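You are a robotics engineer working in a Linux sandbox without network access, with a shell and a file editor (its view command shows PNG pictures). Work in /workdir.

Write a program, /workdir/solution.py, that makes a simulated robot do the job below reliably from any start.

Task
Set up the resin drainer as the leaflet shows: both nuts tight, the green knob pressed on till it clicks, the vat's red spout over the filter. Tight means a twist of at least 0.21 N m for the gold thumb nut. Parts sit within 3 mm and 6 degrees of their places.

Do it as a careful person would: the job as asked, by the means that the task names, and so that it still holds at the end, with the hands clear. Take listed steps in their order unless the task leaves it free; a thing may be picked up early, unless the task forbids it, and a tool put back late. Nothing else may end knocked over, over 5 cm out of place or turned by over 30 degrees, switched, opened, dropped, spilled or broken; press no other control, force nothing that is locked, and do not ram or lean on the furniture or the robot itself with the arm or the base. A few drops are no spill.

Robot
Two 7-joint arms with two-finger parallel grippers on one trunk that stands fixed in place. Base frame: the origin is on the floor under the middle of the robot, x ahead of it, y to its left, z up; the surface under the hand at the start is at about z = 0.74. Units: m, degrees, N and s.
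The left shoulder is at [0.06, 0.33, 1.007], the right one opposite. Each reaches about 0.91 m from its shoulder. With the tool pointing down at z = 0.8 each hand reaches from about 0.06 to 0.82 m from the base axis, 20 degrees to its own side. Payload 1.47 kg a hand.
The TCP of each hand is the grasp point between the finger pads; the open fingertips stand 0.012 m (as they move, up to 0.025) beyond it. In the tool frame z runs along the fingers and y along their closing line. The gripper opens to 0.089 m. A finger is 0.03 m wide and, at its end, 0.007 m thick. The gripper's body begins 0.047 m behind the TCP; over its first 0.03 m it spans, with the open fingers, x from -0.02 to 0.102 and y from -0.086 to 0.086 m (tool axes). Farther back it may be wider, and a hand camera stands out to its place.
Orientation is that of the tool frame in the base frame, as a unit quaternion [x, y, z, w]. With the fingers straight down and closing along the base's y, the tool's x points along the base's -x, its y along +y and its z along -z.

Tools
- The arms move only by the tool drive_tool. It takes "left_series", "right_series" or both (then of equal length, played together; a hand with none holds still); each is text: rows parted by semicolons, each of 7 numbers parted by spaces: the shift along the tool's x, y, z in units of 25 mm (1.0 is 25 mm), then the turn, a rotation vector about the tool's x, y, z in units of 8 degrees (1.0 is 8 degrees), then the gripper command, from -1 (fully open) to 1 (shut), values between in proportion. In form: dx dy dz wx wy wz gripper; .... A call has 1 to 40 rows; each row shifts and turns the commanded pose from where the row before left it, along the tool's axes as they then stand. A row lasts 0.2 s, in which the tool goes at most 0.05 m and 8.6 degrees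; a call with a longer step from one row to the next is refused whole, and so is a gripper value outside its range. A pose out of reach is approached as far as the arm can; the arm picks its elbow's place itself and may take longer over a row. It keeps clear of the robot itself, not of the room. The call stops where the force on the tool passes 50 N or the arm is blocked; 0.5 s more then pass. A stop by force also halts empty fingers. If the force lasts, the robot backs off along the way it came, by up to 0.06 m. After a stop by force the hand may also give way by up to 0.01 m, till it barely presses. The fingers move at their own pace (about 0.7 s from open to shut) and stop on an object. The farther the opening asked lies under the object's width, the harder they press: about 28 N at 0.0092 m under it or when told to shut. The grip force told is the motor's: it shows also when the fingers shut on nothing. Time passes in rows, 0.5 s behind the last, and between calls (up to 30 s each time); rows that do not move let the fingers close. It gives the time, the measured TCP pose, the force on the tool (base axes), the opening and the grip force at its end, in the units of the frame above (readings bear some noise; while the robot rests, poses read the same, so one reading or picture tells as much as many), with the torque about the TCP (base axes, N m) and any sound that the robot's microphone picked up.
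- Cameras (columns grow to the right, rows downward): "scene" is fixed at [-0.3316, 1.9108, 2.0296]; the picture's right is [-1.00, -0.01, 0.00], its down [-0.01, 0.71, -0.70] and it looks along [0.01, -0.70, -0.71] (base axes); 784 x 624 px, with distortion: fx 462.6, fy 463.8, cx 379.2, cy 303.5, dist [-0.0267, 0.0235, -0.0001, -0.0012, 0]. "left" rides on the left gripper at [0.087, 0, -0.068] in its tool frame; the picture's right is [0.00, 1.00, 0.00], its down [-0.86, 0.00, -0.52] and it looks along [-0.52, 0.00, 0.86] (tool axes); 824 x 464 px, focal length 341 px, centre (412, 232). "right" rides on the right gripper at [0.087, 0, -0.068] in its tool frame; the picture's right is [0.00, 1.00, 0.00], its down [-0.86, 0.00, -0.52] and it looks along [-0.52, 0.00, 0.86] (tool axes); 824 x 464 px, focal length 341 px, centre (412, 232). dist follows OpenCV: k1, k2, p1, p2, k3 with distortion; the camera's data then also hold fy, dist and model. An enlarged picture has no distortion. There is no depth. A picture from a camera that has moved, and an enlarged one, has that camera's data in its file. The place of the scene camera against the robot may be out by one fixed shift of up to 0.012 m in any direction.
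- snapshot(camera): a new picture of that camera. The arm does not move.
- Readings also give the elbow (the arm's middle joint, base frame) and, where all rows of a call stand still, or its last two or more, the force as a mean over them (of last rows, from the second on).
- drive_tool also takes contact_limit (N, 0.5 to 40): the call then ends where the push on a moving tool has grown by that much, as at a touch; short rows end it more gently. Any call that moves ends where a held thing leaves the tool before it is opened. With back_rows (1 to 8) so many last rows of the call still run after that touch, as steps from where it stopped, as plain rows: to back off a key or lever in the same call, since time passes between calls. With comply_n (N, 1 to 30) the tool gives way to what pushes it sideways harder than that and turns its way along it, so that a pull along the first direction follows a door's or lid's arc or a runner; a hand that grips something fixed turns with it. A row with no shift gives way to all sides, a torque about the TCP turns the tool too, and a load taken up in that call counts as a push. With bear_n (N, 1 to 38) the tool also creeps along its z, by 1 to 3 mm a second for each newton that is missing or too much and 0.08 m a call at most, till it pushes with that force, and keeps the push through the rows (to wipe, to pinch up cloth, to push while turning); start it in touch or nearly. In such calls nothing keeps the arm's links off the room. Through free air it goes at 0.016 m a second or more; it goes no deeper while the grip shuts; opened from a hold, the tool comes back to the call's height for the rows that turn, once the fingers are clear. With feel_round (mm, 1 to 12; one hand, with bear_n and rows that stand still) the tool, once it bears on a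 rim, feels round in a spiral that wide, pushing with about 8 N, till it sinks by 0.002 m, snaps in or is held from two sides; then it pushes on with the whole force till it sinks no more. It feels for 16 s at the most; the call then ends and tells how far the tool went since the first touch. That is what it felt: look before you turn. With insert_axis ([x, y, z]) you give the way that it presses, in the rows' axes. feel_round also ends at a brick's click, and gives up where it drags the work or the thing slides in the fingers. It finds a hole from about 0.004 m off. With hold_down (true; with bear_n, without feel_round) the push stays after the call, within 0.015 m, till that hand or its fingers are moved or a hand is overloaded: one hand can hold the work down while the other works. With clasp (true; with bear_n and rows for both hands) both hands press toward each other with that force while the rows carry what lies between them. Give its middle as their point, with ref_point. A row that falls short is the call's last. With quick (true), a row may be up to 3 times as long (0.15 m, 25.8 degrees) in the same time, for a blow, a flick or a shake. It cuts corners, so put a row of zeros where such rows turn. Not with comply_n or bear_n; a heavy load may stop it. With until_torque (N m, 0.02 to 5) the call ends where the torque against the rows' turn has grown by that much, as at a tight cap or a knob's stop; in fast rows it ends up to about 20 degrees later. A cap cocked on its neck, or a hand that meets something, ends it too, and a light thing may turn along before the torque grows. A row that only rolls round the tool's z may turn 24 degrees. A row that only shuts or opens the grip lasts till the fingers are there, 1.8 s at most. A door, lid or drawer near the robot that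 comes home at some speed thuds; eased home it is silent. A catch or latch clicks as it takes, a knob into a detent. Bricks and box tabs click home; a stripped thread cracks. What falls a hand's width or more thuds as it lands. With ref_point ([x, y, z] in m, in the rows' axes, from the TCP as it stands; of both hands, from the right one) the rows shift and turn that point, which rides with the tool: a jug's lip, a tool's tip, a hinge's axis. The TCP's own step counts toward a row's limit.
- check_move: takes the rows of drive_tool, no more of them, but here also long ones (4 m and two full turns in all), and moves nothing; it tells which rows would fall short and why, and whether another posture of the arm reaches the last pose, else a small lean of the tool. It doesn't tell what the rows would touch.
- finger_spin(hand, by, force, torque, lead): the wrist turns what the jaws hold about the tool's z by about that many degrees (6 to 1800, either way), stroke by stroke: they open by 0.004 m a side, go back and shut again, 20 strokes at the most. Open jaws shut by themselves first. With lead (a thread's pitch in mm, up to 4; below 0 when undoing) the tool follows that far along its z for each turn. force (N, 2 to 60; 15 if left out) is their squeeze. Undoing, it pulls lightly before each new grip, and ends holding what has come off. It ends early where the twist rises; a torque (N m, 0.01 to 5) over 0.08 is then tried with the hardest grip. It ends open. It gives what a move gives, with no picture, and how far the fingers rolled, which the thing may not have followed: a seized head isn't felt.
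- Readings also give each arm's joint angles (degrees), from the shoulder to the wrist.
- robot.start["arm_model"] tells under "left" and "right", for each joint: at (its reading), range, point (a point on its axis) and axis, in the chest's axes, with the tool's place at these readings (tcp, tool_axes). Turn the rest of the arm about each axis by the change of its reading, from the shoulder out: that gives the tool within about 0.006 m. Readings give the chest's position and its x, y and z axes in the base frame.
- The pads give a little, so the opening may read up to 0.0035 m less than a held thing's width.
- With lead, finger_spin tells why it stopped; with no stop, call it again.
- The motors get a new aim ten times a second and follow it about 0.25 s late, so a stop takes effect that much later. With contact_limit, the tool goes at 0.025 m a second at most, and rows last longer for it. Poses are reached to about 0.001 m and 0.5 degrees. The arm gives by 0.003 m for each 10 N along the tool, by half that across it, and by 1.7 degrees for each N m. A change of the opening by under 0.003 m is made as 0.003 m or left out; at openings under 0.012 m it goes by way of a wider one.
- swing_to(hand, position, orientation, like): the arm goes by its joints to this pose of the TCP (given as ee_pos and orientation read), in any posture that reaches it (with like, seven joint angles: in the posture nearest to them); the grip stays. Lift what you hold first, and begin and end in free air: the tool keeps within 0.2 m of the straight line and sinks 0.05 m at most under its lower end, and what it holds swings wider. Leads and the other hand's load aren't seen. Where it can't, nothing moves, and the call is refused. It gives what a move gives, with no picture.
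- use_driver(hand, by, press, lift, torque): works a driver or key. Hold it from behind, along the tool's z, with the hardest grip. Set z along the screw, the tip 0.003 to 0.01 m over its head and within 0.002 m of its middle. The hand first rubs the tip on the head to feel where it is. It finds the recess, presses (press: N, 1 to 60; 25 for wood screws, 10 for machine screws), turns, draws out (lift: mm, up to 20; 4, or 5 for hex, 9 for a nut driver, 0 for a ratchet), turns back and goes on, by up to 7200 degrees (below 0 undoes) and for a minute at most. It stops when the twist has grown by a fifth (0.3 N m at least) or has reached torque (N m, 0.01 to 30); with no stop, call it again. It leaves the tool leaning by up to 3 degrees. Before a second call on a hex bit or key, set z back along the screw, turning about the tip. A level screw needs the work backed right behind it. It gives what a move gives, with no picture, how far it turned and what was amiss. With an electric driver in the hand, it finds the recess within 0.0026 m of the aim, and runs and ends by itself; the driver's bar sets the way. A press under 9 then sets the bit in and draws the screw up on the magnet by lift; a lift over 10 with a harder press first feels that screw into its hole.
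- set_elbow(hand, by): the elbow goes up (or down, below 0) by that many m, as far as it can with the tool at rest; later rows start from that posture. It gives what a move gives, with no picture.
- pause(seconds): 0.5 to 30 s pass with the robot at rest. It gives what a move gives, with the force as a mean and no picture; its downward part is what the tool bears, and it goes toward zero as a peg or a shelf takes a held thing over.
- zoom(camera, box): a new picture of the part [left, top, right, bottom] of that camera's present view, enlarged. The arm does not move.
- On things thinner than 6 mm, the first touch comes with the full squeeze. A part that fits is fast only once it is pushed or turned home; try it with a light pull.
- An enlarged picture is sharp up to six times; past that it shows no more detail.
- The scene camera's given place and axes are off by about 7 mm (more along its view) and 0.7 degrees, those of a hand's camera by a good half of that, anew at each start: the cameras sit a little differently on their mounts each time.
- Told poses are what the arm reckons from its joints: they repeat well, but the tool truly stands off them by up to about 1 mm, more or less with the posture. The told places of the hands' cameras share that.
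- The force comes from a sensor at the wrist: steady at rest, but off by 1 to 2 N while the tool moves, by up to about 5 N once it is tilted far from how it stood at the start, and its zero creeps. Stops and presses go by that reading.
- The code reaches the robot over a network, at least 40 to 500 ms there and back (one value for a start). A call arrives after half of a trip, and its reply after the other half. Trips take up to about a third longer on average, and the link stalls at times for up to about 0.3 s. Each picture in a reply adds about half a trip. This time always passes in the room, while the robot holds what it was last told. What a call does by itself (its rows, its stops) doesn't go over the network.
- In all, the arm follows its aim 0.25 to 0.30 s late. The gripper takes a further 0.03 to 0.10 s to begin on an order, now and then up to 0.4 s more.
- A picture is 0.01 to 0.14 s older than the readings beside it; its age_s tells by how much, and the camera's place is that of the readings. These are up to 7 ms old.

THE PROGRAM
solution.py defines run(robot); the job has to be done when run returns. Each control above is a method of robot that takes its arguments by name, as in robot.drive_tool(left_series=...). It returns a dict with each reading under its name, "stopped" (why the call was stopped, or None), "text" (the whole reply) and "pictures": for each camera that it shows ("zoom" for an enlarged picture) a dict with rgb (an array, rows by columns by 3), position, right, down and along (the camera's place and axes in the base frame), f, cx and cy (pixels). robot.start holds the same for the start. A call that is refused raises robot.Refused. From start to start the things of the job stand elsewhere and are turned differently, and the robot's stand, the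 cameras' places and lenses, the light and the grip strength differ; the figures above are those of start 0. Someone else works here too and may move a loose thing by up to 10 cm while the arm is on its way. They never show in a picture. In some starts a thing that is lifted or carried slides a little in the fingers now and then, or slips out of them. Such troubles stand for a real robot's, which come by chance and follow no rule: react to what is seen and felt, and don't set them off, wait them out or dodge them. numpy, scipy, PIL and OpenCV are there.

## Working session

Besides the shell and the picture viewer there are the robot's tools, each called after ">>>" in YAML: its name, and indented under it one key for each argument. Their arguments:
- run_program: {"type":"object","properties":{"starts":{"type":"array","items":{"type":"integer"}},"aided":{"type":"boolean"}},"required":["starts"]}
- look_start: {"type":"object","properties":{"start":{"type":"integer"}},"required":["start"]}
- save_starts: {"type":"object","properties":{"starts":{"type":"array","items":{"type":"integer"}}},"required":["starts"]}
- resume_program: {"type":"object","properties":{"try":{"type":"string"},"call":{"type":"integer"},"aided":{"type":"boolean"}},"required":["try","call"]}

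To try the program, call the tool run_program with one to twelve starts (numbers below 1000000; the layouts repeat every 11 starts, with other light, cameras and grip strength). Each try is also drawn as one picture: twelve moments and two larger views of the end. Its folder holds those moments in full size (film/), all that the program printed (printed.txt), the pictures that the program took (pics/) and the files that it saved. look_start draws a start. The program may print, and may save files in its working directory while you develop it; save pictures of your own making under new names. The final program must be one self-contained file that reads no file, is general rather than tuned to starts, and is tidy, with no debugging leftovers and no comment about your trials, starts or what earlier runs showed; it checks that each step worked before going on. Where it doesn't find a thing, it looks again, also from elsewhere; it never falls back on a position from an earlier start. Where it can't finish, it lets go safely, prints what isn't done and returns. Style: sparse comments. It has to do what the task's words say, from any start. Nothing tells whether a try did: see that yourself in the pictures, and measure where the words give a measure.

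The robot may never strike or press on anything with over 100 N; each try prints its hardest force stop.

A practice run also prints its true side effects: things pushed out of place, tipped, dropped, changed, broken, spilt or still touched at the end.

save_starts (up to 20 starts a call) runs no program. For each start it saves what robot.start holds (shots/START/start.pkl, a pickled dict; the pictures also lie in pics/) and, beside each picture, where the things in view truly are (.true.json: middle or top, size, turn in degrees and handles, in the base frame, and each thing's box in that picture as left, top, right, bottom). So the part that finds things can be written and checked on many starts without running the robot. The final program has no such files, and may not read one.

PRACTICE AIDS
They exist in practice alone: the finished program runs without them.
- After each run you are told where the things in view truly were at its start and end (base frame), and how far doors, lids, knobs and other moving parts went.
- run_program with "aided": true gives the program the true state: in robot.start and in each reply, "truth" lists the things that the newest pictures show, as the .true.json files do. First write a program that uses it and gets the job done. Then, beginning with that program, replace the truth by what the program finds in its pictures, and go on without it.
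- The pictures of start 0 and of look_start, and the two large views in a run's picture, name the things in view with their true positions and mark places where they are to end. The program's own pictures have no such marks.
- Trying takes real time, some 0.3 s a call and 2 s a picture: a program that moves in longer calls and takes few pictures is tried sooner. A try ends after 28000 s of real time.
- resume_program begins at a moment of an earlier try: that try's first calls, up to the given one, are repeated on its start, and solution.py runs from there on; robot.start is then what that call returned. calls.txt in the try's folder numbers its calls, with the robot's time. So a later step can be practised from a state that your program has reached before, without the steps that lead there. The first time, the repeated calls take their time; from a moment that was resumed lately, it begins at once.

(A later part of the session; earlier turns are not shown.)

```bash
cd /workdir && ls && wc -l src/*.py && ls bak && ls -d */ | head -50
```

```text
__pycache__
bak
dev
log.txt
pics
runs
shots
solution.py
src
start0
   119 src/a_math.py
    87 src/b_kin.py
   105 src/c_shape.py
   266 src/d_parts.py
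   207 src/e_view.py
    71 src/f_clear.py
   239 src/g_plan.py
   127 src/h_rig.py
   249 src/i_fit.py
   318 src/j_world.py
   204 src/k_tactics.py
   425 src/l_worker.py
   239 src/m_job.py
  2656 total
sol_013.py
sol_024.py
src_0700
src_0930
src_1020
src_1040
src_1200
src_1230
src_1300
src_1515
src_1635
src_1910
src_2030
__pycache__/
bak/
dev/
pics/
runs/
shots/
src/
start0/
```

```bash
cd /workdir && cat src/l_worker.py
```

```text
# ---------------------------------------------------------------- looking, taking and putting

SURVEY = (("left", (0.44, 0.36, 1.10), (0,), -15), ("right", (0.40, -0.25, 1.10), (0,), -15),
          ("right", (0.60, -0.38, 1.10), (90, -90), -25), ("right", (0.74, -0.17, 1.11), (180,), -35),
          ("right", (0.36, -0.33, 1.12), (120, 150, 180, 210, 240), 0), ("left", (0.60, 0.10, 1.10), (90, -90), -25),
          ("left", (0.77, 0.30, 1.10), (180,), -38))
# The cradle goes down with one end higher, so that its holes find their studs one at a time.
TIPPED = mm(-92) @ rot_y(-1.7) @ mm(92)
SQUEEZE = {"roll": 0.009, "post": 0.0105}
# These are held by a rim that is too short for the pads to square.
RIMMED = ("funnel", "filter")


class Hold:
    """A part in a hand, and where it came from.

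    Its pose in the tool frame is kept as first gripped, as gripped since it last slid, and as last seen.
    caution: how clearly a picture has to show a slide."""

    def __init__(self, name, hand, grip, pose, opening, origin, carrier):
        self.name, self.hand, self.grip, self.caution = name, hand, grip, 1.0
        self.first = self.gripped = self.pose = pose
        self.opening, self.origin, self.carrier = opening, origin, carrier
        self.down = unit(-(origin @ inverse(pose))[2, :3] * [1, 0, 1])
        self.tries, self.met, self.doubted, self.unsure = 0, [], False, False

    def pinches(self, pose):
        """Whether the pads would still touch the part at this pose in the tool frame."""
        pads = np.mgrid[-0.015:0.015:7j, -1:1:2j, -0.04:0:9j, 0:0:1j].reshape(4, -1).T
        pads = pads * [1, self.opening / 2, 1, 1] + [0, 0, fingertip(self.opening), 0]
        return Obstacle(part(self.name).solids, pose).gaps(pads[None])[0] < 0.002


class Worker:
    def __init__(self, robot):
        self.rig, self.world, self.held = Rig(robot), World(), None
        self.tactics, self.sweeps, self.vain = Tactics(self.rig, self.world), 0, {}

    def travel(self, hand, joints, opening=None, park=True):
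        rig = self.rig
        if park:
            self.park(other(hand))
        if opening is not None and opening < rig.asked[hand]:
            rig.jaws(hand, opening)
        load = skin_balls(self.held.name, self.held.pose) if self.held and self.held.hand == hand else None
        route = Planner(rig, hand, self.world.room(), self.world.poses).route(joints, rig.opening(hand), load)
        if route is None:
            if rig.tool(hand)[2, 3] < BENCH + 0.15:
                rig.drive(hand, shift(0, 0, 0.06) @ rig.tool(hand), speed=0.05, contact_limit=6)
            raise Trouble(f"there is no free route for the {hand} arm")
        for posture in route:
            try:
                rig.swing(hand, posture)
            finally:
                self.feel()
        if opening is not None and opening > rig.asked[hand]:
            rig.jaws(hand, opening)

    def park(self, hand):
        parked = self.tactics.parked.get(hand)
        if parked is not None and np.abs(self.rig.joints(hand) - parked)[:6].max() > 8:
            parked[6] = np.clip(self.rig.joints(hand)[6], parked[6] - 20, parked[6] + 20).clip(-150, 150)
            self.travel(hand, parked, park=False)

    def sweep(self):
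        """Pictures of the whole bench from above, from other places each time."""
        views, rng = [], np.random.default_rng(self.sweeps)
        spread, self.sweeps = min(self.sweeps, 1), self.sweeps + 1
        for hand, place, yaws, pitch in SURVEY:
            place, yaws = place + spread * rng.uniform(-0.07, 0.05, 3) * [1, 1, 0], np.add(yaws, spread * rng.uniform(-35, 35))
            planner = Planner(self.rig, hand, self.world.room(), self.world.poses, self.tactics.parked.get(other(hand)))
            way = planner.way(shift(*place) @ hand_down(yaws, pitch), Stroke(), Stroke())
            if way:
                attempt(self.travel, hand, way.joints, WIDEST)
                views.append(self.rig.snapshot(hand))
        return views

    def survey(self):
        first = [self.rig.view(hand, self.rig.state["pictures"][hand]) for hand in HANDS]
        self.world.survey(first + self.sweep())
        self.tactics.choose_parking()

    def views_round(self, point, distance):
        """Pictures of a place from three sides."""
        views = []
        for _ in range(3):
            way = self.tactics.viewpoint(point, [view.camera[:3, 3] for view in views], distance)
            if way:
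                attempt(self.travel, way.hand, way.joints, WIDEST)
                views.append(self.rig.snapshot(way.hand))
        return views

    def search(self, name):
        """Look for a missing thing round where it was, then everywhere, and look closely at what is found."""
        world, last, views = self.world, self.world.lost[name], []
        enough = max(0.6, 0.82 - 0.06 * self.vain.get(name, 0))
        for near in [None] if last is None else [middle(name, last), None]:
            views += self.sweep() if near is None else self.views_round(np.array([*near[:2], near[2] / 2 + BENCH / 2]), 0.33)
            if "base" in world.poses and world.refit("base", views) == 0:
                world.follow("base", views, keep=True)
            if views and world.find(name, views, near, 0.4, anyhow=True):
                spot = middle(name, world.poses[name])
                world.lose(name, world.poses[name])
                close = self.views_round(spot, 0.23 + part(name).mesh.radius / 2)
                if world.find(name, close if len(close) > 2 else close + views, spot, enough, anyhow=True):
                    return
                views, world.lost[name] = views + close, last
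        self.vain[name] = self.vain.get(name, 0) + 1
        raise Trouble(f"the {kind(name)} is nowhere to be seen")

    def picture(self, hand, close=None, felt=0.0):
        """A picture, and an enlarged one round close if that is given, with the held part fitted in them."""
        views = [self.rig.snapshot(hand)]
        if close is not None:
            views.append(self.rig.zoom(hand, close, 0.045))
        if self.held:
            self.fit_held(views, felt)
            for view in views:
                view.screens.append((part(self.held.name).mesh, view.tool @ self.held.pose))
        return views

    def fit_held(self, views, felt=0.0):
        """Follow the part in the fingers, where it may have slid down or turned. felt: how much too early it touched."""
        held, others, tool = self.held, self.world.bodies(), views[0].tool
        pads, known = tool @ shift(0, 0, 0.012), {views[0]: edge_mask(views[0], others)}
        skew = 3 if held.name in RIMMED and lean(held.origin) > 10 else 1
        snug, loose = (0.7, 0.3, 0.25, 0.4, 1.0, 0.4), (3, 0.5, 3, skew, 6, skew / 2)
        mesh = squashed_roll(round(1000 * self.rig.opening(held.hand) + 0.5)) if held.name == "roll" else None

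        def fitted(pose, slack=snug, seen=views[:1]):
            return fit(Guess(held.name, tool @ pose, slack, pads, mesh), seen, others)

        down = unit(-tool[2, :3] * [1, 0, 1])
        ways = [down] if down @ held.down > 0.98 else [down, unit(down + held.down), held.down]
        lower = [shift(*way * drop) @ held.pose for way in ways for drop in np.arange(0.003, 0.048, 0.0025)]
        stays = max(fitted(pose).evidence(known) for pose in (held.pose, held.gripped))
        changes = [(1.0, fitted(pose, (0.8, 0.2, 0.8, 0.2, 0.7, 0.2))) for pose in lower if held.pinches(pose)]
        changes += [(1.8, fitted(held.pose, (2, 0.6, 2, 0.2, 0.4, 0.2)))]
        changes += [(3.5 if turn else 1.8, fitted(mm(z=12) @ rot_y(turn) @ mm(z=-12) @ held.pose, loose))
                    for turn in (0, 15, -15, 30, -30)]
        changes += [(0.0, fitted(shift(*down * felt) @ held.pose))] if felt > 0.005 else []
        changes = [(doubt, guess) for doubt, guess in changes if guess.support() > 0.4 + 0.1 * doubt]
        merits = [guess.evidence(known) - held.caution * doubt * (7 + 0.08 * abs(stays)) for doubt, guess in changes]
        if max(merits, default=stays) > stays:
            held.gripped = inverse(tool) @ changes[np.argmax(merits)][1].pose
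        held.pose, held.down = inverse(tool) @ fitted(held.gripped, seen=views).pose, down

    def look(self, hand, *names, around=False, close=None, shaded=False):
        """Bring the named things up to date, and with around also check the others that are in view.

        shaded: they lie in the hand's shadow, where a poor fit alone does not tell that they have moved."""
        world, views = self.world, self.picture(hand, close)
        changed = []
        for name in dict.fromkeys([*names, *(world.poses if around else ())]):
            if name not in world.poses or name == "leaflet":
                continue
            near = np.linalg.norm(middle(name, world.poses[name]) - views[0].tool[:3, 3]) < 0.15 + part(name).mesh.radius
            support = world.refit(name, views) if name in names or near and name not in world.placed else None
            if not support and world.gone(name, views):
                doubt = 2
            elif name in names and name not in world.placed and support is not None:
                doubt = 2 if not (support or shaded) else 1 if support < 0.55 else 0
            else:
                doubt = 0
            if doubt and name in world.placed:
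                world.lose(name, world.poses[name])
                changed.append(name)
            elif world.follow(name, views, keep=doubt < 2) if doubt else name in names and world.turn_round(name, views):
                changed.append(name)
        if changed:
            raise Moved(f"the {kind(changed[0])} is not where it was")
        return views

    def feel(self):
        """Check that the held part is still between the fingers."""
        held = self.held
        if held and self.rig.opening(held.hand) < (held.opening + self.rig.asked[held.hand]) / 2:
            self.abandon()
            raise Moved(f"the {kind(held.name)} has slipped out of the fingers")

    def abandon(self):
        """Open the jaws and rise clear of a part that will have to be looked for."""
        held, rig, pose = self.held, self.rig, self.here()
        low, high = span(held.name, pose)
        self.world.drop(held.name, shift(0, 0, BENCH - low) @ pose)
        self.held = None
        rig.jaws(held.hand, held.grip.wide)
        tool = rig.tool(held.hand)
        rig.drive(held.hand, shift(0, 0, high + 0.05 - tool[2, 3]) @ tool, speed=0.06, contact_limit=8)

    def reach(self, name, way):
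        """Bring the open fingers round a part, aiming anew from each picture."""
        rig, world, hand = self.rig, self.world, way.hand
        offset = inverse(world.poses[name]) @ way.pose
        self.travel(hand, way.joints, way.come.opening)
        start = rig.tool(hand)
        try:
            for share in (0.4, 0.0):
                self.look(hand, name, around=share > 0)
                goal = way.come.poses(world.poses[name] @ offset, share)
                if rig.drive(hand, goal, speed=0.025, contact_limit=6)["stopped"]:
                    world.follow(name, self.picture(hand))
                    raise Trouble(f"the fingers met something on their way to the {kind(name)}")
            self.look(hand, name, shaded=True)
            if apart(rig.tool(hand), world.poses[name] @ offset) > 0.0018:
                rig.drive(hand, world.poses[name] @ offset, speed=0.02, contact_limit=6)
            if apart(rig.tool(hand), world.poses[name] @ offset) > 0.005:
                raise Trouble(f"the hand does not get to the {kind(name)}")
        except Trouble:
            rig.drive(hand, start, contact_limit=15)
            raise
        return start

    def shove(self, name, way):
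        rig, world = self.rig, self.world
        self.travel(way.hand, way.joints, 0.0)
        self.look(way.hand, name)
        if not rig.drive(way.hand, way.pose, speed=0.025, contact_limit=4)["stopped"]:
            rig.drive(way.hand, way.go.poses(way.pose, 1), speed=0.02, contact_limit=5)
        world.move(name, shift(*0.9 * (rig.tool(way.hand) - way.pose)[:2, 3], 0) @ world.poses[name])
        rig.drive(way.hand, way.pose, way.come.poses(way.pose, 1), speed=0.025, contact_limit=8)

    def pick(self, name, way):
        rig, world, hand, grip = self.rig, self.world, way.hand, way.grip
        start = self.reach(name, way)
        rig.jaws(hand, max(0.0, grip.width - SQUEEZE.get(kind(name), 0.015)))
        if not (-0.007 if name == "roll" else -0.004) < rig.opening(hand) - grip.width < 0.003:
            rig.jaws(hand, grip.wide)
            rig.drive(hand, start, contact_limit=15)
            world.follow(name, self.picture(hand))
            raise Trouble(f"the fingers did not close properly on the {kind(name)}")
        tool, carrier, unsure = rig.tool(hand), world.on.get(name), world.unsure.get(name)
        origin = world.take(name)
        in_hand = inverse(tool) @ origin
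        self.held = Hold(name, hand, grip, centred(name, in_hand, grip), rig.opening(hand), origin, carrier)
        self.held.unsure, lifted = unsure, way.go.poses(tool, 1) @ self.held.pose
        self.carry(lifted, speed=0.04)
        self.picture(hand)
        if self.height(lifted) < -0.008:
            self.carry(shift(0, 0, -self.height(lifted)) @ self.here(), speed=0.04, contact_limit=8)

    def here(self):
        return self.rig.tool(self.held.hand) @ self.held.pose

    def height(self, goal):
        """How far the held part is above a goal."""
        return self.here()[2, 3] - goal[2, 3]

    def carry(self, *goals, **options):
        """Move the held part straight through the poses."""
        if np.linalg.norm(turn_between(self.here(), goals[0])) > np.radians(14):
            raise Moved(f"the {kind(self.held.name)} has turned in the fingers")
        stopped = self.rig.drive(self.held.hand, *(goals @ inverse(self.held.pose)), **options)["stopped"]
        self.feel()
        return stopped

    def lower(self, goal, depth, limit=4):
        """Down past the rim and on till the part rests. Tells how far above the goal it is then."""
        if not (depth and self.carry(shift(0, 0, depth - 0.005) @ goal, speed=0.008, contact_limit=limit)):
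            if self.height(goal) < 0.016 or not self.carry(shift(0, 0, 0.006) @ goal, speed=0.02, contact_limit=limit):
                self.carry(shift(0, 0, -0.03) @ goal, speed=0.012, contact_limit=limit)
        return self.height(goal)

    def hover(self, goals, depth):
        """Bring the held part over one of the goals. Tells the way and which goal it is."""
        held = self.held
        way = self.tactics.put(self.tactics.planner(held.hand), held.name, held.pose, held.grip, goals, depth)
        if not way:
            raise Trouble(f"the {kind(held.name)} can't be put there as it is held")
        self.travel(held.hand, way.joints)
        return way

    def release(self, way):
        held, rig = self.held, self.rig
        self.world.poses[held.name] = self.here()
        self.held = None
        rig.jaws(held.hand, held.grip.loose)
        rig.drive(held.hand, way.go.poses(rig.tool(held.hand), 1), speed=0.06)

    def set_down(self, goals, depth=0.0):
        """Put the held part on the bench, or back into the block."""
        held, world = self.held, self.world
        way = self.hover(goals, depth)
        goal = goals[way.index]
        self.look(held.hand, around=True)
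        if not self.carry(shift(0, 0, depth + 0.005) @ goal, speed=0.025, contact_limit=4) or self.height(goal) < depth + 0.008:
            self.lower(goal, depth)
        if self.height(goal) > 0.005:
            self.picture(held.hand, felt=self.height(goal))
        height = self.height(goal)
        if height > 0.005:
            if not depth and any(abs(height - earlier) < 0.004 for earlier in held.met):
                return self.abandon()
            held.met.append(height)
            self.tactics.blocked.append(middle(held.name, goal)[:2])
            self.carry(shift(0, 0, depth + HOVER) @ self.here(), speed=0.04)
            raise Trouble(f"the {kind(held.name)} met something as it was set down")
        self.release(way)
        world.poses[held.name] = goal if depth else shift(0, 0, BENCH - span(held.name, goal)[0]) @ goal
        world.on[held.name], world.unsure[held.name] = "block" if depth else None, held.unsure
        if held.doubted or 10 < lean(goal) < 170:
            world.drop(held.name, world.poses[held.name])
        else:
            self.look(held.hand, held.name)

    def put_away(self):
        """Free the hand after a mishap."""
        held, world = self.held, self.world
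        options = [(alike(held.name, held.origin), SEATS[held.name].depth)] * (held.carrier == "block" and not held.met)
        near = self.rig.tool(held.hand)[:3, 3]
        options += [(mm(z=gap) @ self.tactics.resting(held.name, spot, rest), 0.0) for gap in (0, 4, 8)
                    for rest in part(held.name).rests[held.name == "scraper":] for spot in self.tactics.spots(held.name, near)]
        for goals, depth in options:
            if self.tactics.put(self.tactics.planner(held.hand), held.name, held.pose, held.grip, goals, depth):
                return self.set_down(goals, depth)
        raise Trouble(f"there is no place to set the {kind(held.name)} down")

    def insert(self):
        """Put the held part into its seat, and let go only once it is all the way in."""
        held, world, misses = self.held, self.world, []
        name, hand = held.name, held.hand
        depth = SEATS[name].depth - THREAD * (kind(name) == "nut")
        held.tries += 1
        way = self.hover(alike(name, world.entry(name)), depth)
        for caution in (1, 0.2, 5, 1, 0.2, 1):
            if caution > 1 and alike_within(name, held.first, held.gripped, 0.012):
                held.pose = held.gripped = held.first
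            held.caution = caution
            goal = self.aim(way.index, depth) @ (TIPPED if name == "cradle" else np.eye(4))
            inside = self.feel_in(goal, depth, misses)
            # Only a nut that is upside down slips over the thread.
            upside_down = inside and kind(name) == "nut" and self.height(goal) < 0.001 - THREAD
            if upside_down:
                resting = shift(0, 0, -self.height(world.seat(name))) @ flipped(name, self.here())
                held.pose = held.gripped = inverse(self.rig.tool(hand)) @ resting
            elif inside:
                break
            self.carry(shift(0, 0, depth + HOVER - self.height(goal)) @ self.here(), speed=0.03)
            if upside_down:
                held.tries, held.unsure = 2, False
                raise Trouble("the nut is upside down")
        else:
            held.tries, held.doubted = 2, True
            for below in {"post1", "post2"} if name == "cradle" else {SEATS[name].parent} - {"base"}:
                world.lose(below, world.poses[below])
            raise Trouble(f"the {kind(name)} does not go into its place")
        if name in ("cradle", "vat"):
            self.carry(self.here() @ (mm(0, -7) if name == "vat" else inverse(TIPPED)), speed=0.008, contact_limit=2.5)
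        self.release(way)
        world.poses[name] = world.entry(name) if kind(name) == "nut" else alike(name, world.seat(name))[way.index]
        world.placed.add(name)
        world.on[name] = SEATS[name].parent
        self.confirm(hand, name)

    def aim(self, index, depth):
        """Come down to just over the seat, picture by picture. Tells the pose to lower the part to."""
        held, world = self.held, self.world
        name, under = held.name, world.under(held.name)

        def goal():
            return alike(name, world.entry(name))[index]

        def close():
            return None if name in ("cradle", "vat") else goal()[:3, 3] + Z * depth

        self.look(held.hand, *under, around=True, close=close() if kind(name) in ("roll", "knob", "nut") else None)
        for _ in range(3):
            stopped = self.carry(shift(0, 0, depth + 0.007) @ goal(), speed=0.025, contact_limit=4)
            views = self.picture(held.hand, close(), felt=(self.height(goal()) - depth) * bool(stopped))
            for below in under[-2:] if name == "cradle" else under[-1:]:
                world.refit(below, views, (0.7, 0.7, 0, 0, 0, 0.1))
            if np.linalg.norm((self.here() - goal())[:2, 3]) < 0.003:
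                break
            self.carry(shift(0, 0, depth + HOVER) @ goal(), speed=0.04)
        return goal()

    def feel_in(self, goal, depth, misses):
        """Touch down at one likely place after another till the part goes in. Tells whether it did."""
        held, height, leeway = self.held, depth, np.clip(depth / 4, 0.003, 0.009)
        for _ in range(7):
            tried = [(tool @ held.pose - goal)[:3, 3] for tool in misses]
            aim = shift(*next_try([at[:2] for at in tried if abs(at[2] - height) < 0.003]), 0) @ goal
            clear = max(self.height(goal), height + 0.002)
            self.carry(shift(0, 0, clear - self.height(goal)) @ self.here(), shift(0, 0, clear) @ aim,
                       speed=0.02, contact_limit=6)
            height = self.lower(aim, min(depth, clear))
            if 0.002 < height < 0.6 * depth:
                height = self.lower(aim, 0, 9)
            if height < leeway:
                self.picture(held.hand)
                off = inverse(goal) @ self.here()
                return -0.028 < off[2, 3] < leeway + 0.001 and np.linalg.norm(off[:2, 3]) < 0.008 and lean(off) < 8
            misses.append(self.rig.tool(held.hand))
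        return False

    def confirm(self, hand, name):
        """See that a part which was let go sits where it belongs."""
        world = self.world
        views = self.look(hand, *world.under(name), around=True)
        support = world.refit(name, views, (2, 2, 2, 1.5, 1.5, 2)) or 0
        if support < (0.75 if kind(name) == "post" else 0.5) or not world.sits(name):
            world.drop(name, world.poses[name])
            raise Moved(f"the {kind(name)} is not seen to sit right")


def next_try(misses):
    """The likeliest place of a seat's mouth, round where it is seen, given the places where it is not."""
    spots = np.mgrid[-20:21, -20:21].reshape(2, -1).T * 0.00025
    odds = 1 / (1 + (spots ** 2).sum(1) / 0.0025 ** 2) ** 2
    for miss in misses:
        odds *= 1 - 0.9 * np.exp(-((spots - miss) ** 2).sum(1) / 0.00085 ** 2)
    return spots[odds.argmax()]


def centred(name, in_hand, grip):
    """The part's pose in the tool frame once the pads have squared and centred it."""
    pads = np.array([0, 0, fingertip(grip.width) - 0.012])
    if name in RIMMED:
        on_axis = apply(inverse(in_hand), pads[None]) * Z
        return shift(0, -apply(in_hand, on_axis)[0, 1], 0) @ in_hand
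    ideal = inverse(alike(name, np.eye(4)) @ grip.pose)
    ideal = ideal[np.argmax([np.trace(pose[:3, :3].T @ in_hand[:3, :3]) for pose in ideal])]
    x, _, z = apply(in_hand @ inverse(ideal), pads[None])[0]
    about_y = np.degrees(turn_between(np.eye(4), in_hand @ inverse(ideal))[1])
    return shift(x, 0, z) @ rot_y(about_y) @ shift(*-pads) @ inverse(grip.pose)
```

```bash
cd /workdir && cat src/m_job.py
```

```text
# ---------------------------------------------------------------- the job

TIGHT = 0.25
# What has to be fastened, and what can't be taken out any more once it is.
FASTENED = {"knob": ("knob", "roll", "spindle"), "nut1": ORDER, "nut2": ORDER}


class Job(Worker):
    """fast: what has clicked or is tight. stranded: parts for whose sake the drainer is being taken apart."""

    def __init__(self, robot):
        super().__init__(robot)
        self.fast, self.stranded, self.checked = set(), set(), {}

    def done(self, name):
        return name in self.world.placed and (name in self.fast or name not in FASTENED)

    def next_part(self):
        """Within a step, the parts are all put in place before any is fastened."""
        for step in STEPS:
            undone = [name for name in step if not self.done(name)]
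            if undone:
                return min(undone, key=lambda name: name in self.world.placed)

    def fetch(self, transfer, fixed=()):
        """Clear the way for a transfer, or if it is clear take the part. Tells whether it is in the hand."""
        name, pick = transfer.name, transfer.pick
        if transfer.blockers:
            blocker = min(transfer.blockers, key=ORDER.index)
            self.tactics.blocked.append(middle(blocker, self.world.poses[blocker])[:2])
            self.set_aside(blocker, (*fixed, name))
            return False
        self.fast.discard(name)
        penalty = 0.5
        try:
            self.pick(name, pick)
        except Trouble as trouble:
            penalty += 2 * (not isinstance(trouble, Moved))
            raise
        finally:
            self.tactics.shunned[kind(name), pick.hand, pick.grip] += penalty
        return True

    def set_aside(self, name, fixed=(), transfer=None):
        transfer = transfer or self.tactics.to_spot(name, fixed)
        if not transfer:
            if kind(name) in self.world.fallen:
                self.make_room(name, fixed)
            self.world.drop(name, self.world.poses[name])
            raise Trouble(f"the {kind(name)} can't be taken as it lies")
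        if self.fetch(transfer, fixed):
            self.stranded.discard(name)
            self.set_down(alike(name, transfer.goal))

    def make_room(self, name, fixed):
        """For a part that can't be gripped: push it, or clear what is beside it, or undo the last step."""
        world, tactics = self.world, self.tactics
        pose, shoves = world.poses[name], tactics.shoves(name)
        near = set(tactics.planner("left").touching(name, pose, 0.035))
        beside = near & set(world.loose()) - set(fixed)
        penned = "base" in near and (not shoves or span(name, pose)[0] > BENCH + 0.01)
        captive = {known for fast in self.fast for known in FASTENED[fast]}
        built = [known for known in ORDER[::-1] if known in world.placed and known not in captive]
        unbuilt = {known: at for known, at in world.poses.items() if known not in built}

        def freeing(poses):
            return next((way for way in shoves[:10] if tactics.reachable(
                name, {**poses, name: shift(*0.85 * way.go.world) @ pose}, world.loose())), None)

        way = freeing(world.poses)
        if beside and not way:
            self.set_aside(min(beside, key=ORDER.index), (*fixed, name))
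        elif built and not way and name in unbuilt and (penned or tactics.reachable(name, unbuilt, world.loose())):
            self.stranded.add(name)
            self.set_aside(built[0], (*fixed, name))
        elif shoves:
            self.shove(name, way or freeing(unbuilt) or shoves[0])

    def boxed_in(self, name):
        """A later part that could not be taken any more once this one is in place."""
        world, tactics = self.world, self.tactics
        others = [later for later in world.loose() if later != name]
        for later in others:
            if apart(self.checked.get(later, np.eye(4)), world.poses[later]) > 0.01:
                if tactics.reachable(later, *tactics.future(later)):
                    self.checked[later] = world.poses[later]
                elif (not tactics.reachable(later, {**world.poses, name: world.seat(name)}, others)
                      and tactics.reachable(later, world.poses, world.loose())):
                    return later

    def install(self, name):
        world, tactics = self.world, self.tactics
        twin = kind(name) + "2"
        if twin != name and twin in world.loose():
            first = tactics.to_seat(name)
            world.swap(name, twin)
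            if cheapest([first, tactics.to_seat(name)]) is first:
                world.swap(name, twin)
        early = self.boxed_in(name)
        if early:
            return self.set_aside(early)
        vague = world.askew.get(name) or kind(name) in STEADY and lean(world.poses[name]) > 10
        direct = None if vague else tactics.to_seat(name)
        if not direct or direct.cost > 6:
            staged = tactics.to_spot(name, limit=direct.cost - 3 if direct else np.inf)
            if staged or not direct:
                return self.set_aside(name, (), staged)
        if self.fetch(direct):
            self.rig.heard = ""
            self.insert()

    def press_knob(self):
        rig, world = self.rig, self.world
        way = self.tactics.press(world.poses["knob"] @ mm(z=19))
        if not way:
            raise Trouble("the knob can't be pressed from any side")
        offset = inverse(world.poses["knob"]) @ way.pose
        self.travel(way.hand, way.joints, 0.0)
        self.look(way.hand, "base", "roll", "knob")
        goal = world.poses["knob"] @ offset
        rig.drive(way.hand, shift(0, 0, 0.005) @ goal, contact_limit=5)
        for force in (16, 26, 34, 40):
            rig.drive(way.hand, shift(0, 0, -0.03) @ goal, speed=0.008, contact_limit=force)
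            if rig.clicked():
                self.fast.add("knob")
                break
        rig.drive(way.hand, way.go.poses(goal, 1), speed=0.06)
        if "knob" not in self.fast:
            raise Trouble("the knob has not clicked")
        self.confirm(way.hand, "knob")

    def screw(self, name):
        """Run a nut down stroke by stroke, then tighten it while reading the twist."""
        rig, world = self.rig, self.world
        way, sweep = self.tactics.wrench(name)
        if not way:
            raise Trouble("the nut can't be turned from any side")
        hand, grip = way.hand, way.grip
        world.poses[name] = shift(*world.poses[name][:3, 3])
        way.pose = shift(*(world.poses[name] - world.seat(name))[:3, 3]) @ way.pose
        offset = inverse(world.poses[name]) @ way.pose
        self.reach(name, way)
        try:
            turned = 0.0
            while turned < 4000:
                nut, rest = world.poses[name], world.seat(name)[2, 3]
                rig.drive(hand, nut @ offset, speed=0.02)
                rig.jaws(hand, grip.width - 0.015)
                if abs(rig.opening(hand) - grip.width) > 0.003:
                    world.drop(name, nut)
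                    raise Trouble("the fingers did not close properly on the nut")
                sink = min(LEAD * sweep / 360, max(0.0, nut[2, 3] - rest))
                went, firm = rig.circle(hand, nut[:3, 3], -sweep, -sink, until_torque=0.12)
                rig.jaws(hand, grip.loose)
                if firm:
                    more, twist_now = self.tighten(hand, grip, nut[:3, 3], sweep + went)
                    went += more
                    if twist_now >= TIGHT:
                        self.fast.add(name)
                        break
                turned -= went
                world.poses[name] = shift(0, 0, sink * went / sweep) @ nut
                if rig.circle(hand, nut[:3, 3], -went, 0.0, until_torque=0.3)[1]:
                    raise Trouble("the open fingers met something as they turned back")
                self.look(hand, "cradle", name)
            else:
                raise Trouble("the nut does not get tight")
        finally:
            rig.jaws(hand, grip.loose)
            rig.drive(hand, way.go.poses(rig.tool(hand), 1), speed=0.06)
        world.poses[name] = world.seat(name)
        self.confirm(hand, name)

    def tighten(self, hand, grip, centre, room):
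        """Turn on in small steps. Tells the turn, and the twist: what the reading falls by as the jaws open."""
        rig, went = self.rig, 0.0
        zero = reading = rig.twist_about(hand, centre)
        rig.jaws(hand, grip.width - 0.015)
        while reading - zero < TIGHT + 0.035 and room + went > 2 and went > -60:
            went += rig.circle(hand, centre, -min(room + went, 7 if went and reading - zero < 0.1 else 3), 0.0, step=2)[0]
            reading = rig.twist_about(hand, centre)
        rig.jaws(hand, grip.loose)
        return went, reading - rig.twist_about(hand, centre)

    def step(self):
        """Do the next thing that needs doing."""
        world, name = self.world, self.next_part()
        if self.held and self.held.name == name and self.held.tries < 2 and set(world.under(name)) <= set(world.poses):
            self.insert()
        elif self.held:
            self.put_away()
        elif world.lost:
            self.search(min(world.lost, key=["base", "block", *ORDER].index))
        elif self.stranded:
            self.set_aside(min(self.stranded))
        elif name not in world.placed:
            self.install(name)
        elif name == "knob":
            self.press_knob()
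        else:
            self.screw(name)

    def work(self):
        mishaps = {}
        self.survey()
        while self.next_part():
            name = self.next_part()
            try:
                self.step()
                mishaps[name] = mishaps.get(name, 0) + 0.3
            except Trouble as trouble:
                print(f"{trouble}; trying again")
                mishaps[name] = mishaps.get(name, 0) + (0.5 if isinstance(trouble, Moved) else 1)
            if mishaps[name] > 12:
                return

    def let_go(self):
        """The last resort: lower the held part till it rests on something, and open the jaws."""
        drop = span(self.held.name, self.here())[0] - BENCH + 0.03
        self.carry(shift(0, 0, -drop) @ self.here(), speed=0.025, contact_limit=4)
        self.abandon()

    def finish(self):
        """Let go of whatever is held and bring the hands clear."""
        for action in (self.put_away, self.put_away, self.put_away, self.let_go):
            if self.held:
                attempt(action)
        for hand in HANDS:
            attempt(self.park, hand)


def run(robot):
    job = Job(robot)
    try:
        job.work()
    finally:
        job.finish()
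        missing = [name for name in ORDER if not job.done(name)]
        print("Not done: " + ", ".join(missing) if missing else "The drainer is set up.")
```

```bash
cd /workdir && cp -r src bak/src_2245 && cat src/j_world.py
```

```text
# ---------------------------------------------------------------- what stands where

SEARCH_ORDER = ("leaflet", "cradle", "base", "block", "vat", "post1", "post2", "scraper", "funnel", "knob", "cap",
                "filter", "spindle", "roll", "bottle", "nut1", "nut2")
STEADY, REVERSIBLE = ("cap", "knob", "nut", "vat"), ("cap", "knob", "nut", "post", "spindle")
ASKEW, BENCH_WIDTH = 0.08, 1.25
IN_BLOCK = {"post": [mm(*at, 6) for at in BLOCK_HOLES], "scraper": [mm(104, -26, 6)]}


class World:
    """poses: the things that are not in a hand. on: what carries them. lost: where a missing thing last was.

    fallen: the kinds of part that were dropped. askew: whether a part leans or lies on something.
    unsure: whether a thing may lie the other way round."""

    def __init__(self):
        self.poses, self.on, self.lost, self.unsure, self.askew = {}, {}, {}, {}, {}
        self.placed, self.fallen = set(), set()
        self.low, self.high = np.array([0.22, -0.55]), np.array([1.015, 0.5])

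    def room(self):
        """The bench, the walls behind and beside it, and space for what is not found yet."""
        solids = [box(1240, 1700, 700, 740, (420, 0)), box(100, 2000, 0, 2000, (self.high[0] * 1000 + 50, 0)),
                  box(2000, 100, 0, 2000, (600, self.low[1] * 1000 - 50))]
        if "leaflet" not in self.poses:
            solids.append(box(300, 800, 700, 1020, (900, -400)))
        if not self.poses:
            solids.append(box(820, 1500, 700, 950, (620, 0)))
        return solids + [(pose @ at, size) for name, pose in self.lost.items() if pose is not None
                         for at, size in part(name).solids]

    def bodies(self, *without):
        return [(part(name).mesh, pose) for name, pose in self.poses.items() if name not in without]

    def loose(self):
        return [name for name in self.poses if name in SEATS and name not in self.placed]

    def seat(self, name):
        parent = SEATS[name].parent
        return (self.poses[parent] if parent in self.placed or parent == "base" else self.seat(parent)) @ SEATS[name].at

    def entry(self, name):
        """The pose to lower a part to, so that it meets the mouth of its seat."""
        seat, depth = self.seat(name), SEATS[name].depth
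        if name == "vat":
            return seat @ mm(0, 3.5)
        if name == "cradle":
            a, b = (apply(self.poses[post], STUD[None])[0] for post in ("post1", "post2"))
            return shift(*(a + b)[:2] / 2, seat[2, 3]) @ rot_z(np.degrees(np.arctan2(*(b - a)[1::-1])))
        if kind(name) == "nut":
            return shift(*apply(self.poses["post" + name[-1]], STUD[None])[0, :2], seat[2, 3] + THREAD)
        return shift(*(seat @ shift(0, 0, depth))[:2, 3], seat[2, 3]) @ rot_z(heading(self.poses["base"]))

    def under(self, name):
        """What a part rests on, from the base up."""
        if name == "base":
            return []
        posts = ["post1", "post2"] if name == "cradle" else ["post" + name[-1]] if kind(name) == "nut" else []
        return self.under(SEATS[name].parent)[:1 if kind(name) in ("nut", "vat") else 3] + [SEATS[name].parent] + posts

    def sits(self, name):
        off = inverse(self.seat(name)) @ self.poses[name]
        highest, steepest = 0.0035 + THREAD * (kind(name) == "nut"), 2.4 if kind(name) == "post" else 6
        return np.linalg.norm(off[:2, 3]) < 0.005 and -0.004 < off[2, 3] < highest and lean(off) < steepest

    def move(self, name, pose):
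        change = pose @ inverse(self.poses[name])
        for rider in [rider for rider, carrier in self.on.items() if carrier == name]:
            self.move(rider, change @ self.poses[rider])
        self.poses[name] = pose

    def take(self, name):
        for table in (self.on, self.unsure, self.askew):
            table.pop(name, None)
        self.placed.discard(name)
        return self.poses.pop(name, None)

    def lose(self, name, pose):
        for rider in [rider for rider, carrier in self.on.items() if carrier == name]:
            self.lose(rider, self.poses[rider])
        self.take(name)
        self.lost[name] = pose

    def drop(self, name, pose):
        self.lose(name, pose)
        self.fallen.add(kind(name))

    def swap(self, a, b):
        for table in (self.poses, self.on, self.lost, self.unsure, self.askew):
            table.update({{a: b, b: a}[name]: table.pop(name) for name in {a, b} if name in table})

    def measure_bench(self, views):
        green = cv2.morphologyEx((Ballot(views, ("bench",), {}).level(BENCH) > 0.3).astype(np.uint8),
                                 cv2.MORPH_OPEN, np.ones((3, 3), np.uint8))
        labels, stats = cv2.connectedComponentsWithStats(green)[1:3]
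        top = labels == 1 + stats[1:, cv2.CC_STAT_AREA].argmax()
        rows, columns = np.flatnonzero(top.sum(1) > 30), np.flatnonzero(top.sum(0) > 30)
        self.low, self.high = (CORNER + np.array([rows[k], columns[k]]) * CELL for k in (0, -1))
        self.high[1] = min(self.high[1], self.low[1] + BENCH_WIDTH)

    def judge(self, guess, views, known=None):
        """How well the fitted thing explains the pictures: about 1 if it is there, under 0.5 if not."""
        others = self.bodies(guess.name)
        own, bench, seen = tint(guess.name, guess.pose, views, others)
        if kind(guess.name) == "post":
            return (guess.support(known) + 0.2 - bench * (0.2 if lean(guess.pose) > 10 else 0.1)) * min(1.0, seen / 16)
        score = (guess.support(known) + 0.2) * min(1.0, 0.3 + 1.4 * own) * (1 - bench) * min(1.0, seen / 12)
        return score * (0.75 + 0.25 * spout_shows(guess.pose, views, others)) if guess.name == "vat" else score

    def overlaps(self, name, pose, among):
        """Whether the thing would reach into a wall, or into one of the things among."""
        balls = skin_balls(name, pose)[:, None]
        if balls[..., 0].max() > self.high[0] + 0.03 or balls[..., 1].min() < self.low[1] - 0.03:
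            return True
        return any((Obstacle(part(known).solids, self.poses[known]).gaps(balls) < -0.005).mean() > 0.1 for known in among)

    def borne(self, name, pose):
        """Whether the part, lying so, would rest on the bench or touch a known thing."""
        balls = skin_balls(name, pose)[None]
        gaps = [Obstacle(part(known).solids, at).gaps(balls)[0] for known, at in self.poses.items()]
        return span(name, pose)[0] > BENCH - 0.002 and min(span(name, pose)[0] - BENCH, *gaps) < 0.006

    def taken(self, name, pose):
        return any(kind(known) == kind(name) and apart(at, pose) < 0.015 for known, at in self.poses.items())

    def floor(self, name, cells, allowed):
        """The height of a flat thing's top, and which of the allowed cells lie on it."""
        size, pose = part(name).solids[0][1], self.poses[name]
        return 2 * size[2], allowed & (np.abs((cells - pose[:2, 3]) @ pose[:2, :2]) < size[:2]).all(2)

    def guesses(self, name, views, near, anyhow, known):
        """Groups of places to try a thing at, the likeliest first: (what would carry it, handicap, guesses)."""
        thing, last = part(name), self.lost.get(name)
        parent = SEATS[name].parent if name in SEATS else None
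        if last is not None and (parent in self.placed or parent == "base" and parent in self.poses):
            seats = shift(0, 0, np.linspace(0, THREAD, 3 if kind(name) == "nut" else 1)) @ self.seat(name)
            yield parent, 0.0, [Guess(name, seat, (2, 2, 2, 1.5, 1.5, 2), seat) for seat in seats]
        if kind(name) in IN_BLOCK and "block" in self.poses:
            places = [self.poses["block"] @ turn @ at for turn in rot_z([0, 180]) for at in IN_BLOCK[kind(name)]]
            yield "block", 0.0, [Guess(name, pose, (1.5, 1.5, 0, 1.5, 1.5, 2), pose) for pose in places]
        cells = CORNER + np.stack(np.mgrid[:CELLS[0], :CELLS[1]], -1) * CELL
        allowed = ((cells > self.low) & (cells < self.high - 0.01)).all(2)
        if near is not None:
            allowed &= np.linalg.norm(cells - near[:2], axis=2) < 0.16
        ballot, slack = Ballot(views, thing.colours, self.poses, kind(name) == "post"), max(6, 90 * thing.mesh.radius)
        floors = [(0.0, allowed)] + [self.floor(top, cells, allowed) for top in ("base", "block")
                                     if anyhow and parent and top in self.poses]
        for (height, within), (k, rest) in itertools.product(floors, enumerate(thing.rests)):
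            rest = shift(0, 0, height) @ rest
            places = [pose for score, pose in ballot.candidates(name, rest, within, 3 if height else 8) if score > 0.07]
            if last is not None and np.allclose(last[2], (shift(0, 0, BENCH) @ rest)[2], atol=0.001):
                places.insert(0, last)
            if name == "vat" or kind(name) == "post" and k == 0:
                places = [pose @ rot_z(turn) for pose in places[:4] for turn in ((0, 180) if name == "vat" else (0, 22, 45, 67))]
            handicap = 0.03 if anyhow or kind(name) in self.fallen else 0.3 if kind(name) in STEADY else 0.06
            yield None, handicap * (k > 0), [Guess(name, pose, (slack, slack, 0, 0, 0, 4), shift(*middle(name, pose)))
                                             for pose in places if not self.overlaps(name, pose, self.poses)]
        if anyhow and parent and allowed.any():
            places = ballot.tumbles(name, cells[allowed], 10) + [last] * (last is not None)
            yield None, ASKEW, self.tumble(name, views, places, known)

    def tumble(self, name, views, places, known):
        """A guess for a part that may lie anyhow, if any: the best fit from the places and from poses round the best."""
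        mesh, rng, found = part(name).mesh, np.random.default_rng(0), []
        arms = [np.linalg.norm(np.cross(mesh.points - mesh.middle, axis), axis=1).max() for axis in (X, Y, Z)]
        slack = np.concatenate([[3, 3, 3], np.degrees(0.003 / np.array(arms))])
        twins = [twin for twin in self.poses if kind(twin) == kind(name)]
        places = places + [flipped(name, pose) for pose in places if kind(name) in REVERSIBLE]
        for count in range(len(places) + 30):
            if count < len(places):
                guess = Guess(name, places[count], slack, places[count] @ shift(*mesh.middle))
            elif found and found[0][0] < 1.05:
                guess = Guess(name, found[0][1], slack, found[0][1] @ shift(*mesh.middle))
                guess.nudge(rng.normal(size=6) * rng.uniform(0.5, 2.5))
                guess.moved[:] = 0
            else:
                break
            pose = fit(guess, views, self.bodies(), 0.004).pose
            if self.borne(name, pose) and not self.overlaps(name, pose, twins):
                found = sorted(found + [(self.judge(guess, views, known), pose)], key=lambda entry: -entry[0])
        return [Guess(name, pose, slack / 2, pose @ shift(*mesh.middle)) for _, pose in found[:1]]

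    def find(self, name, views, near=None, enough=0.6, anyhow=False):
        """Look for a thing anywhere on the bench, or round near; with anyhow, also askew. Notes its pose if found."""
        self.take(name)
        best, found, others = enough, None, self.bodies()
        tumbled = anyhow or kind(name) in self.fallen
        known = anyhow and {view: edge_mask(view, others) for view in views}
        for carrier, handicap, group in self.guesses(name, views, near, anyhow, known):
            for guess in group:
                if best < 0.97 or anyhow:
                    score = self.judge(fit(guess, views, others, 0.004), views, not carrier and known) - handicap
                    if name == "spindle" and carrier and "roll" in self.lost:
                        cover = fit(Guess("roll", self.seat("roll"), SEATS["roll"].play), views, others)
                        if self.judge(cover, views) > max(score, 0.85):
                            score, guess.pose = self.judge(cover, views) + 0.1, self.seat(name)
                    if score > best and not (carrier and self.taken(name, guess.pose)):
                        best, found = score, (guess.pose, carrier, handicap == ASKEW)
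            if best > (0.97 if tumbled else 0.85) and not anyhow:
                break
        if not found:
            return 0.0
        self.poses[name], self.on[name], self.askew[name] = found
        self.lost.pop(name, None)
        self.unsure[name] = (tumbled or lean(found[0]) > 10) and kind(name) in REVERSIBLE and not self.on[name]
        self.turn_round(name, views)
        if self.on[name] not in (None, "block") and self.sits(name):
            self.placed.add(name)
        return best

    def turn_round(self, name, views):
        """Check which way round a part lies that has tumbled. Tells whether it was taken the wrong way."""
        pose = self.poses[name]
        if not self.unsure.get(name) or span(name, flipped(name, pose))[0] < BENCH - 0.003:
            return False
        same, turned = (fit(Guess(name, at, (3, 3, 0, 0, 0, 2), shift(*middle(name, at))), views, self.bodies(name))
                        for at in (pose, flipped(name, pose)))
        if turned.evidence() > same.evidence() + 4:
            self.poses[name] = turned.pose
        return self.poses[name] is not pose

    def follow(self, name, views, keep=False):
        """Find a thing anew that may have left its place, and tell whether it has.

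        With keep, it stays where it was unless it is seen better elsewhere."""
        old, carrier = self.poses[name], self.on.get(name)
        stays = Guess(name, old, (0, 0, 0, 0, 0, 0))
        stays.trace(views, self.bodies(name))
        score = self.judge(stays, views)
        if self.find(name, views, middle(name, old), max(0.8, score + 0.05)):
            new, self.poses[name] = self.poses[name], old
            moved = not alike_within(name, old, new, 0.006)
            if moved and kind(name) in self.fallen:
                self.lose(name, old)
            else:
                self.move(name, new if moved else old)
            return moved
        if keep or score > 0.75:
            self.poses[name], self.on[name] = old, carrier
            return False
        self.lose(name, old)
        return True

    def refit(self, name, views, slack=None):
        """Fit a known thing anew. Tells how well it fits: 0 if it is not there, None if too little of it shows."""
        pose, others = self.poses[name], self.bodies(name)
        if name in self.placed:
            pose = pose if slack or kind(name) in ("nut", "knob") else self.seat(name)
            guess = Guess(name, pose, slack or SEATS[name].play, pose)
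        elif self.on.get(name) == "block":
            guess = Guess(name, pose, slack or (1, 1, 0, 1, 1, 1.5), pose)
        else:
            turn = min(4.0, 0.15 / part(name).mesh.radius)
            guess = Guess(name, pose, slack or (2.5, 2.5, 0, 0, 0, turn), shift(*middle(name, pose)))
        fit(guess, views, others)
        own, bench, seen = tint(name, guess.pose, views, others)
        count, support = sum(len(outline.local) for outline in guess.outlines), guess.support()
        if count < 25:
            return None
        coloured = seen < 8 or kind(name) == "post" or (bench < 0.35 and (own > 0.25 or support > 0.7))
        if support < 0.33 or not (coloured or support > 0.65 and count > 100):
            return 0.0
        if support > 0.5 or name not in self.placed:
            self.move(name, guess.pose)
        return support

    def gone(self, name, views):
        """Whether neither its colour nor its outline shows where the thing should be."""
        pose, others = self.poses[name], self.bodies(name)
        own, bench, seen = tint(name, pose, views, others)
        if seen < 15 or not (own < 0.1 if name in BRIGHT else kind(name) != "post" and bench > 0.5):
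            return False
        return bench > 0.7 or fit(Guess(name, pose, (0.7, 0.7, 0.3, 0, 0, 0)), views, others).support() < 0.6

    @staticmethod
    def finger_guess(views):
        """The open fingers, which stand out where the brightest of several pictures is taken."""
        first, brightest = views[0], np.max([view.rgb for view in views], axis=(0, 3))
        dark = np.percentile(brightest[380:], 15)
        flat = np.clip((brightest - dark) * 2 + 120, 120, 220).astype(np.uint8)
        view = View(dict(first.picture, rgb=np.dstack([flat] * 3)), first.lens, first.tool, WIDEST, first.arm[:0])
        view.screens = []
        scattered = [mm(*at) for at in itertools.product((0, -10, 10), (0, -10, 10), range(-24, 25, 8))]
        for slack, starts in ((5, scattered), (3, [mm()]), (0.5, [mm()])):
            guess = max((fit(Guess("fingers", view.tool @ start, (slack, slack, slack, 0, 0, 0), view.tool), [view], [], 0.003)
                         for start in starts), key=Guess.evidence)
            view.lens.mount = inverse(view.told) @ view.tool @ inverse(guess.pose) @ view.camera
        guess = Guess("fingers", view.tool, (0.15, 0.15, 0.15, 0, 0, 0), view.tool)
        guess.trace([view], [])
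        return guess

    def calibrate(self, views, fingers, names):
        """Fit a camera's mount to its own fingers and to the things that it saw from several sides."""
        guesses = [Guess(name, self.poses[name], (6, 6, 0, 0, 0, 2)) for name in names]
        for guess, view in itertools.product(guesses, views):
            alone = fit(Guess(guess.name, guess.pose, (7, 7, 0, 0, 0, 2)), [view], self.bodies(guess.name), 0.004)
            if alone.support() > 0.6 and len(alone.outlines[0].local) > 60:
                alone.outlines[0].pins = view.project(alone.outlines[0].world)[0]
                guess.outlines += alone.outlines
        settle(guesses + [fingers], (0.03, 0.012, 0.006), [views[0].lens])
        for reaches in ((0.003, 0.003), (0.002, 0.002, 0.0015)):
            for guess in guesses:
                guess.trace(views, self.bodies(guess.name))
            settle(guesses + [fingers], reaches, [views[0].lens])

    def survey(self, views):
        groups = [[view for view in views if view.lens is lens] for lens in {view.lens: 0 for view in views}]
        fingers = [self.finger_guess(group) for group in groups]
        self.measure_bench(views)
        for names, enough in ((SEARCH_ORDER[:5], 0.3), (SEARCH_ORDER, 0.6)):
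            for name in names:
                self.find(name, views, enough=0.3 if name == "leaflet" else enough)
            for group, guess in zip(groups, fingers):
                self.calibrate(group, guess, [name for name in SEARCH_ORDER[1:5] if name in self.poses])
        self.lost = {name: None for name in SEARCH_ORDER[1:] if name not in self.poses}
        for name in self.loose():
            if lean(self.poses[name]) > 10:
                self.lose(name, self.poses[name])
```

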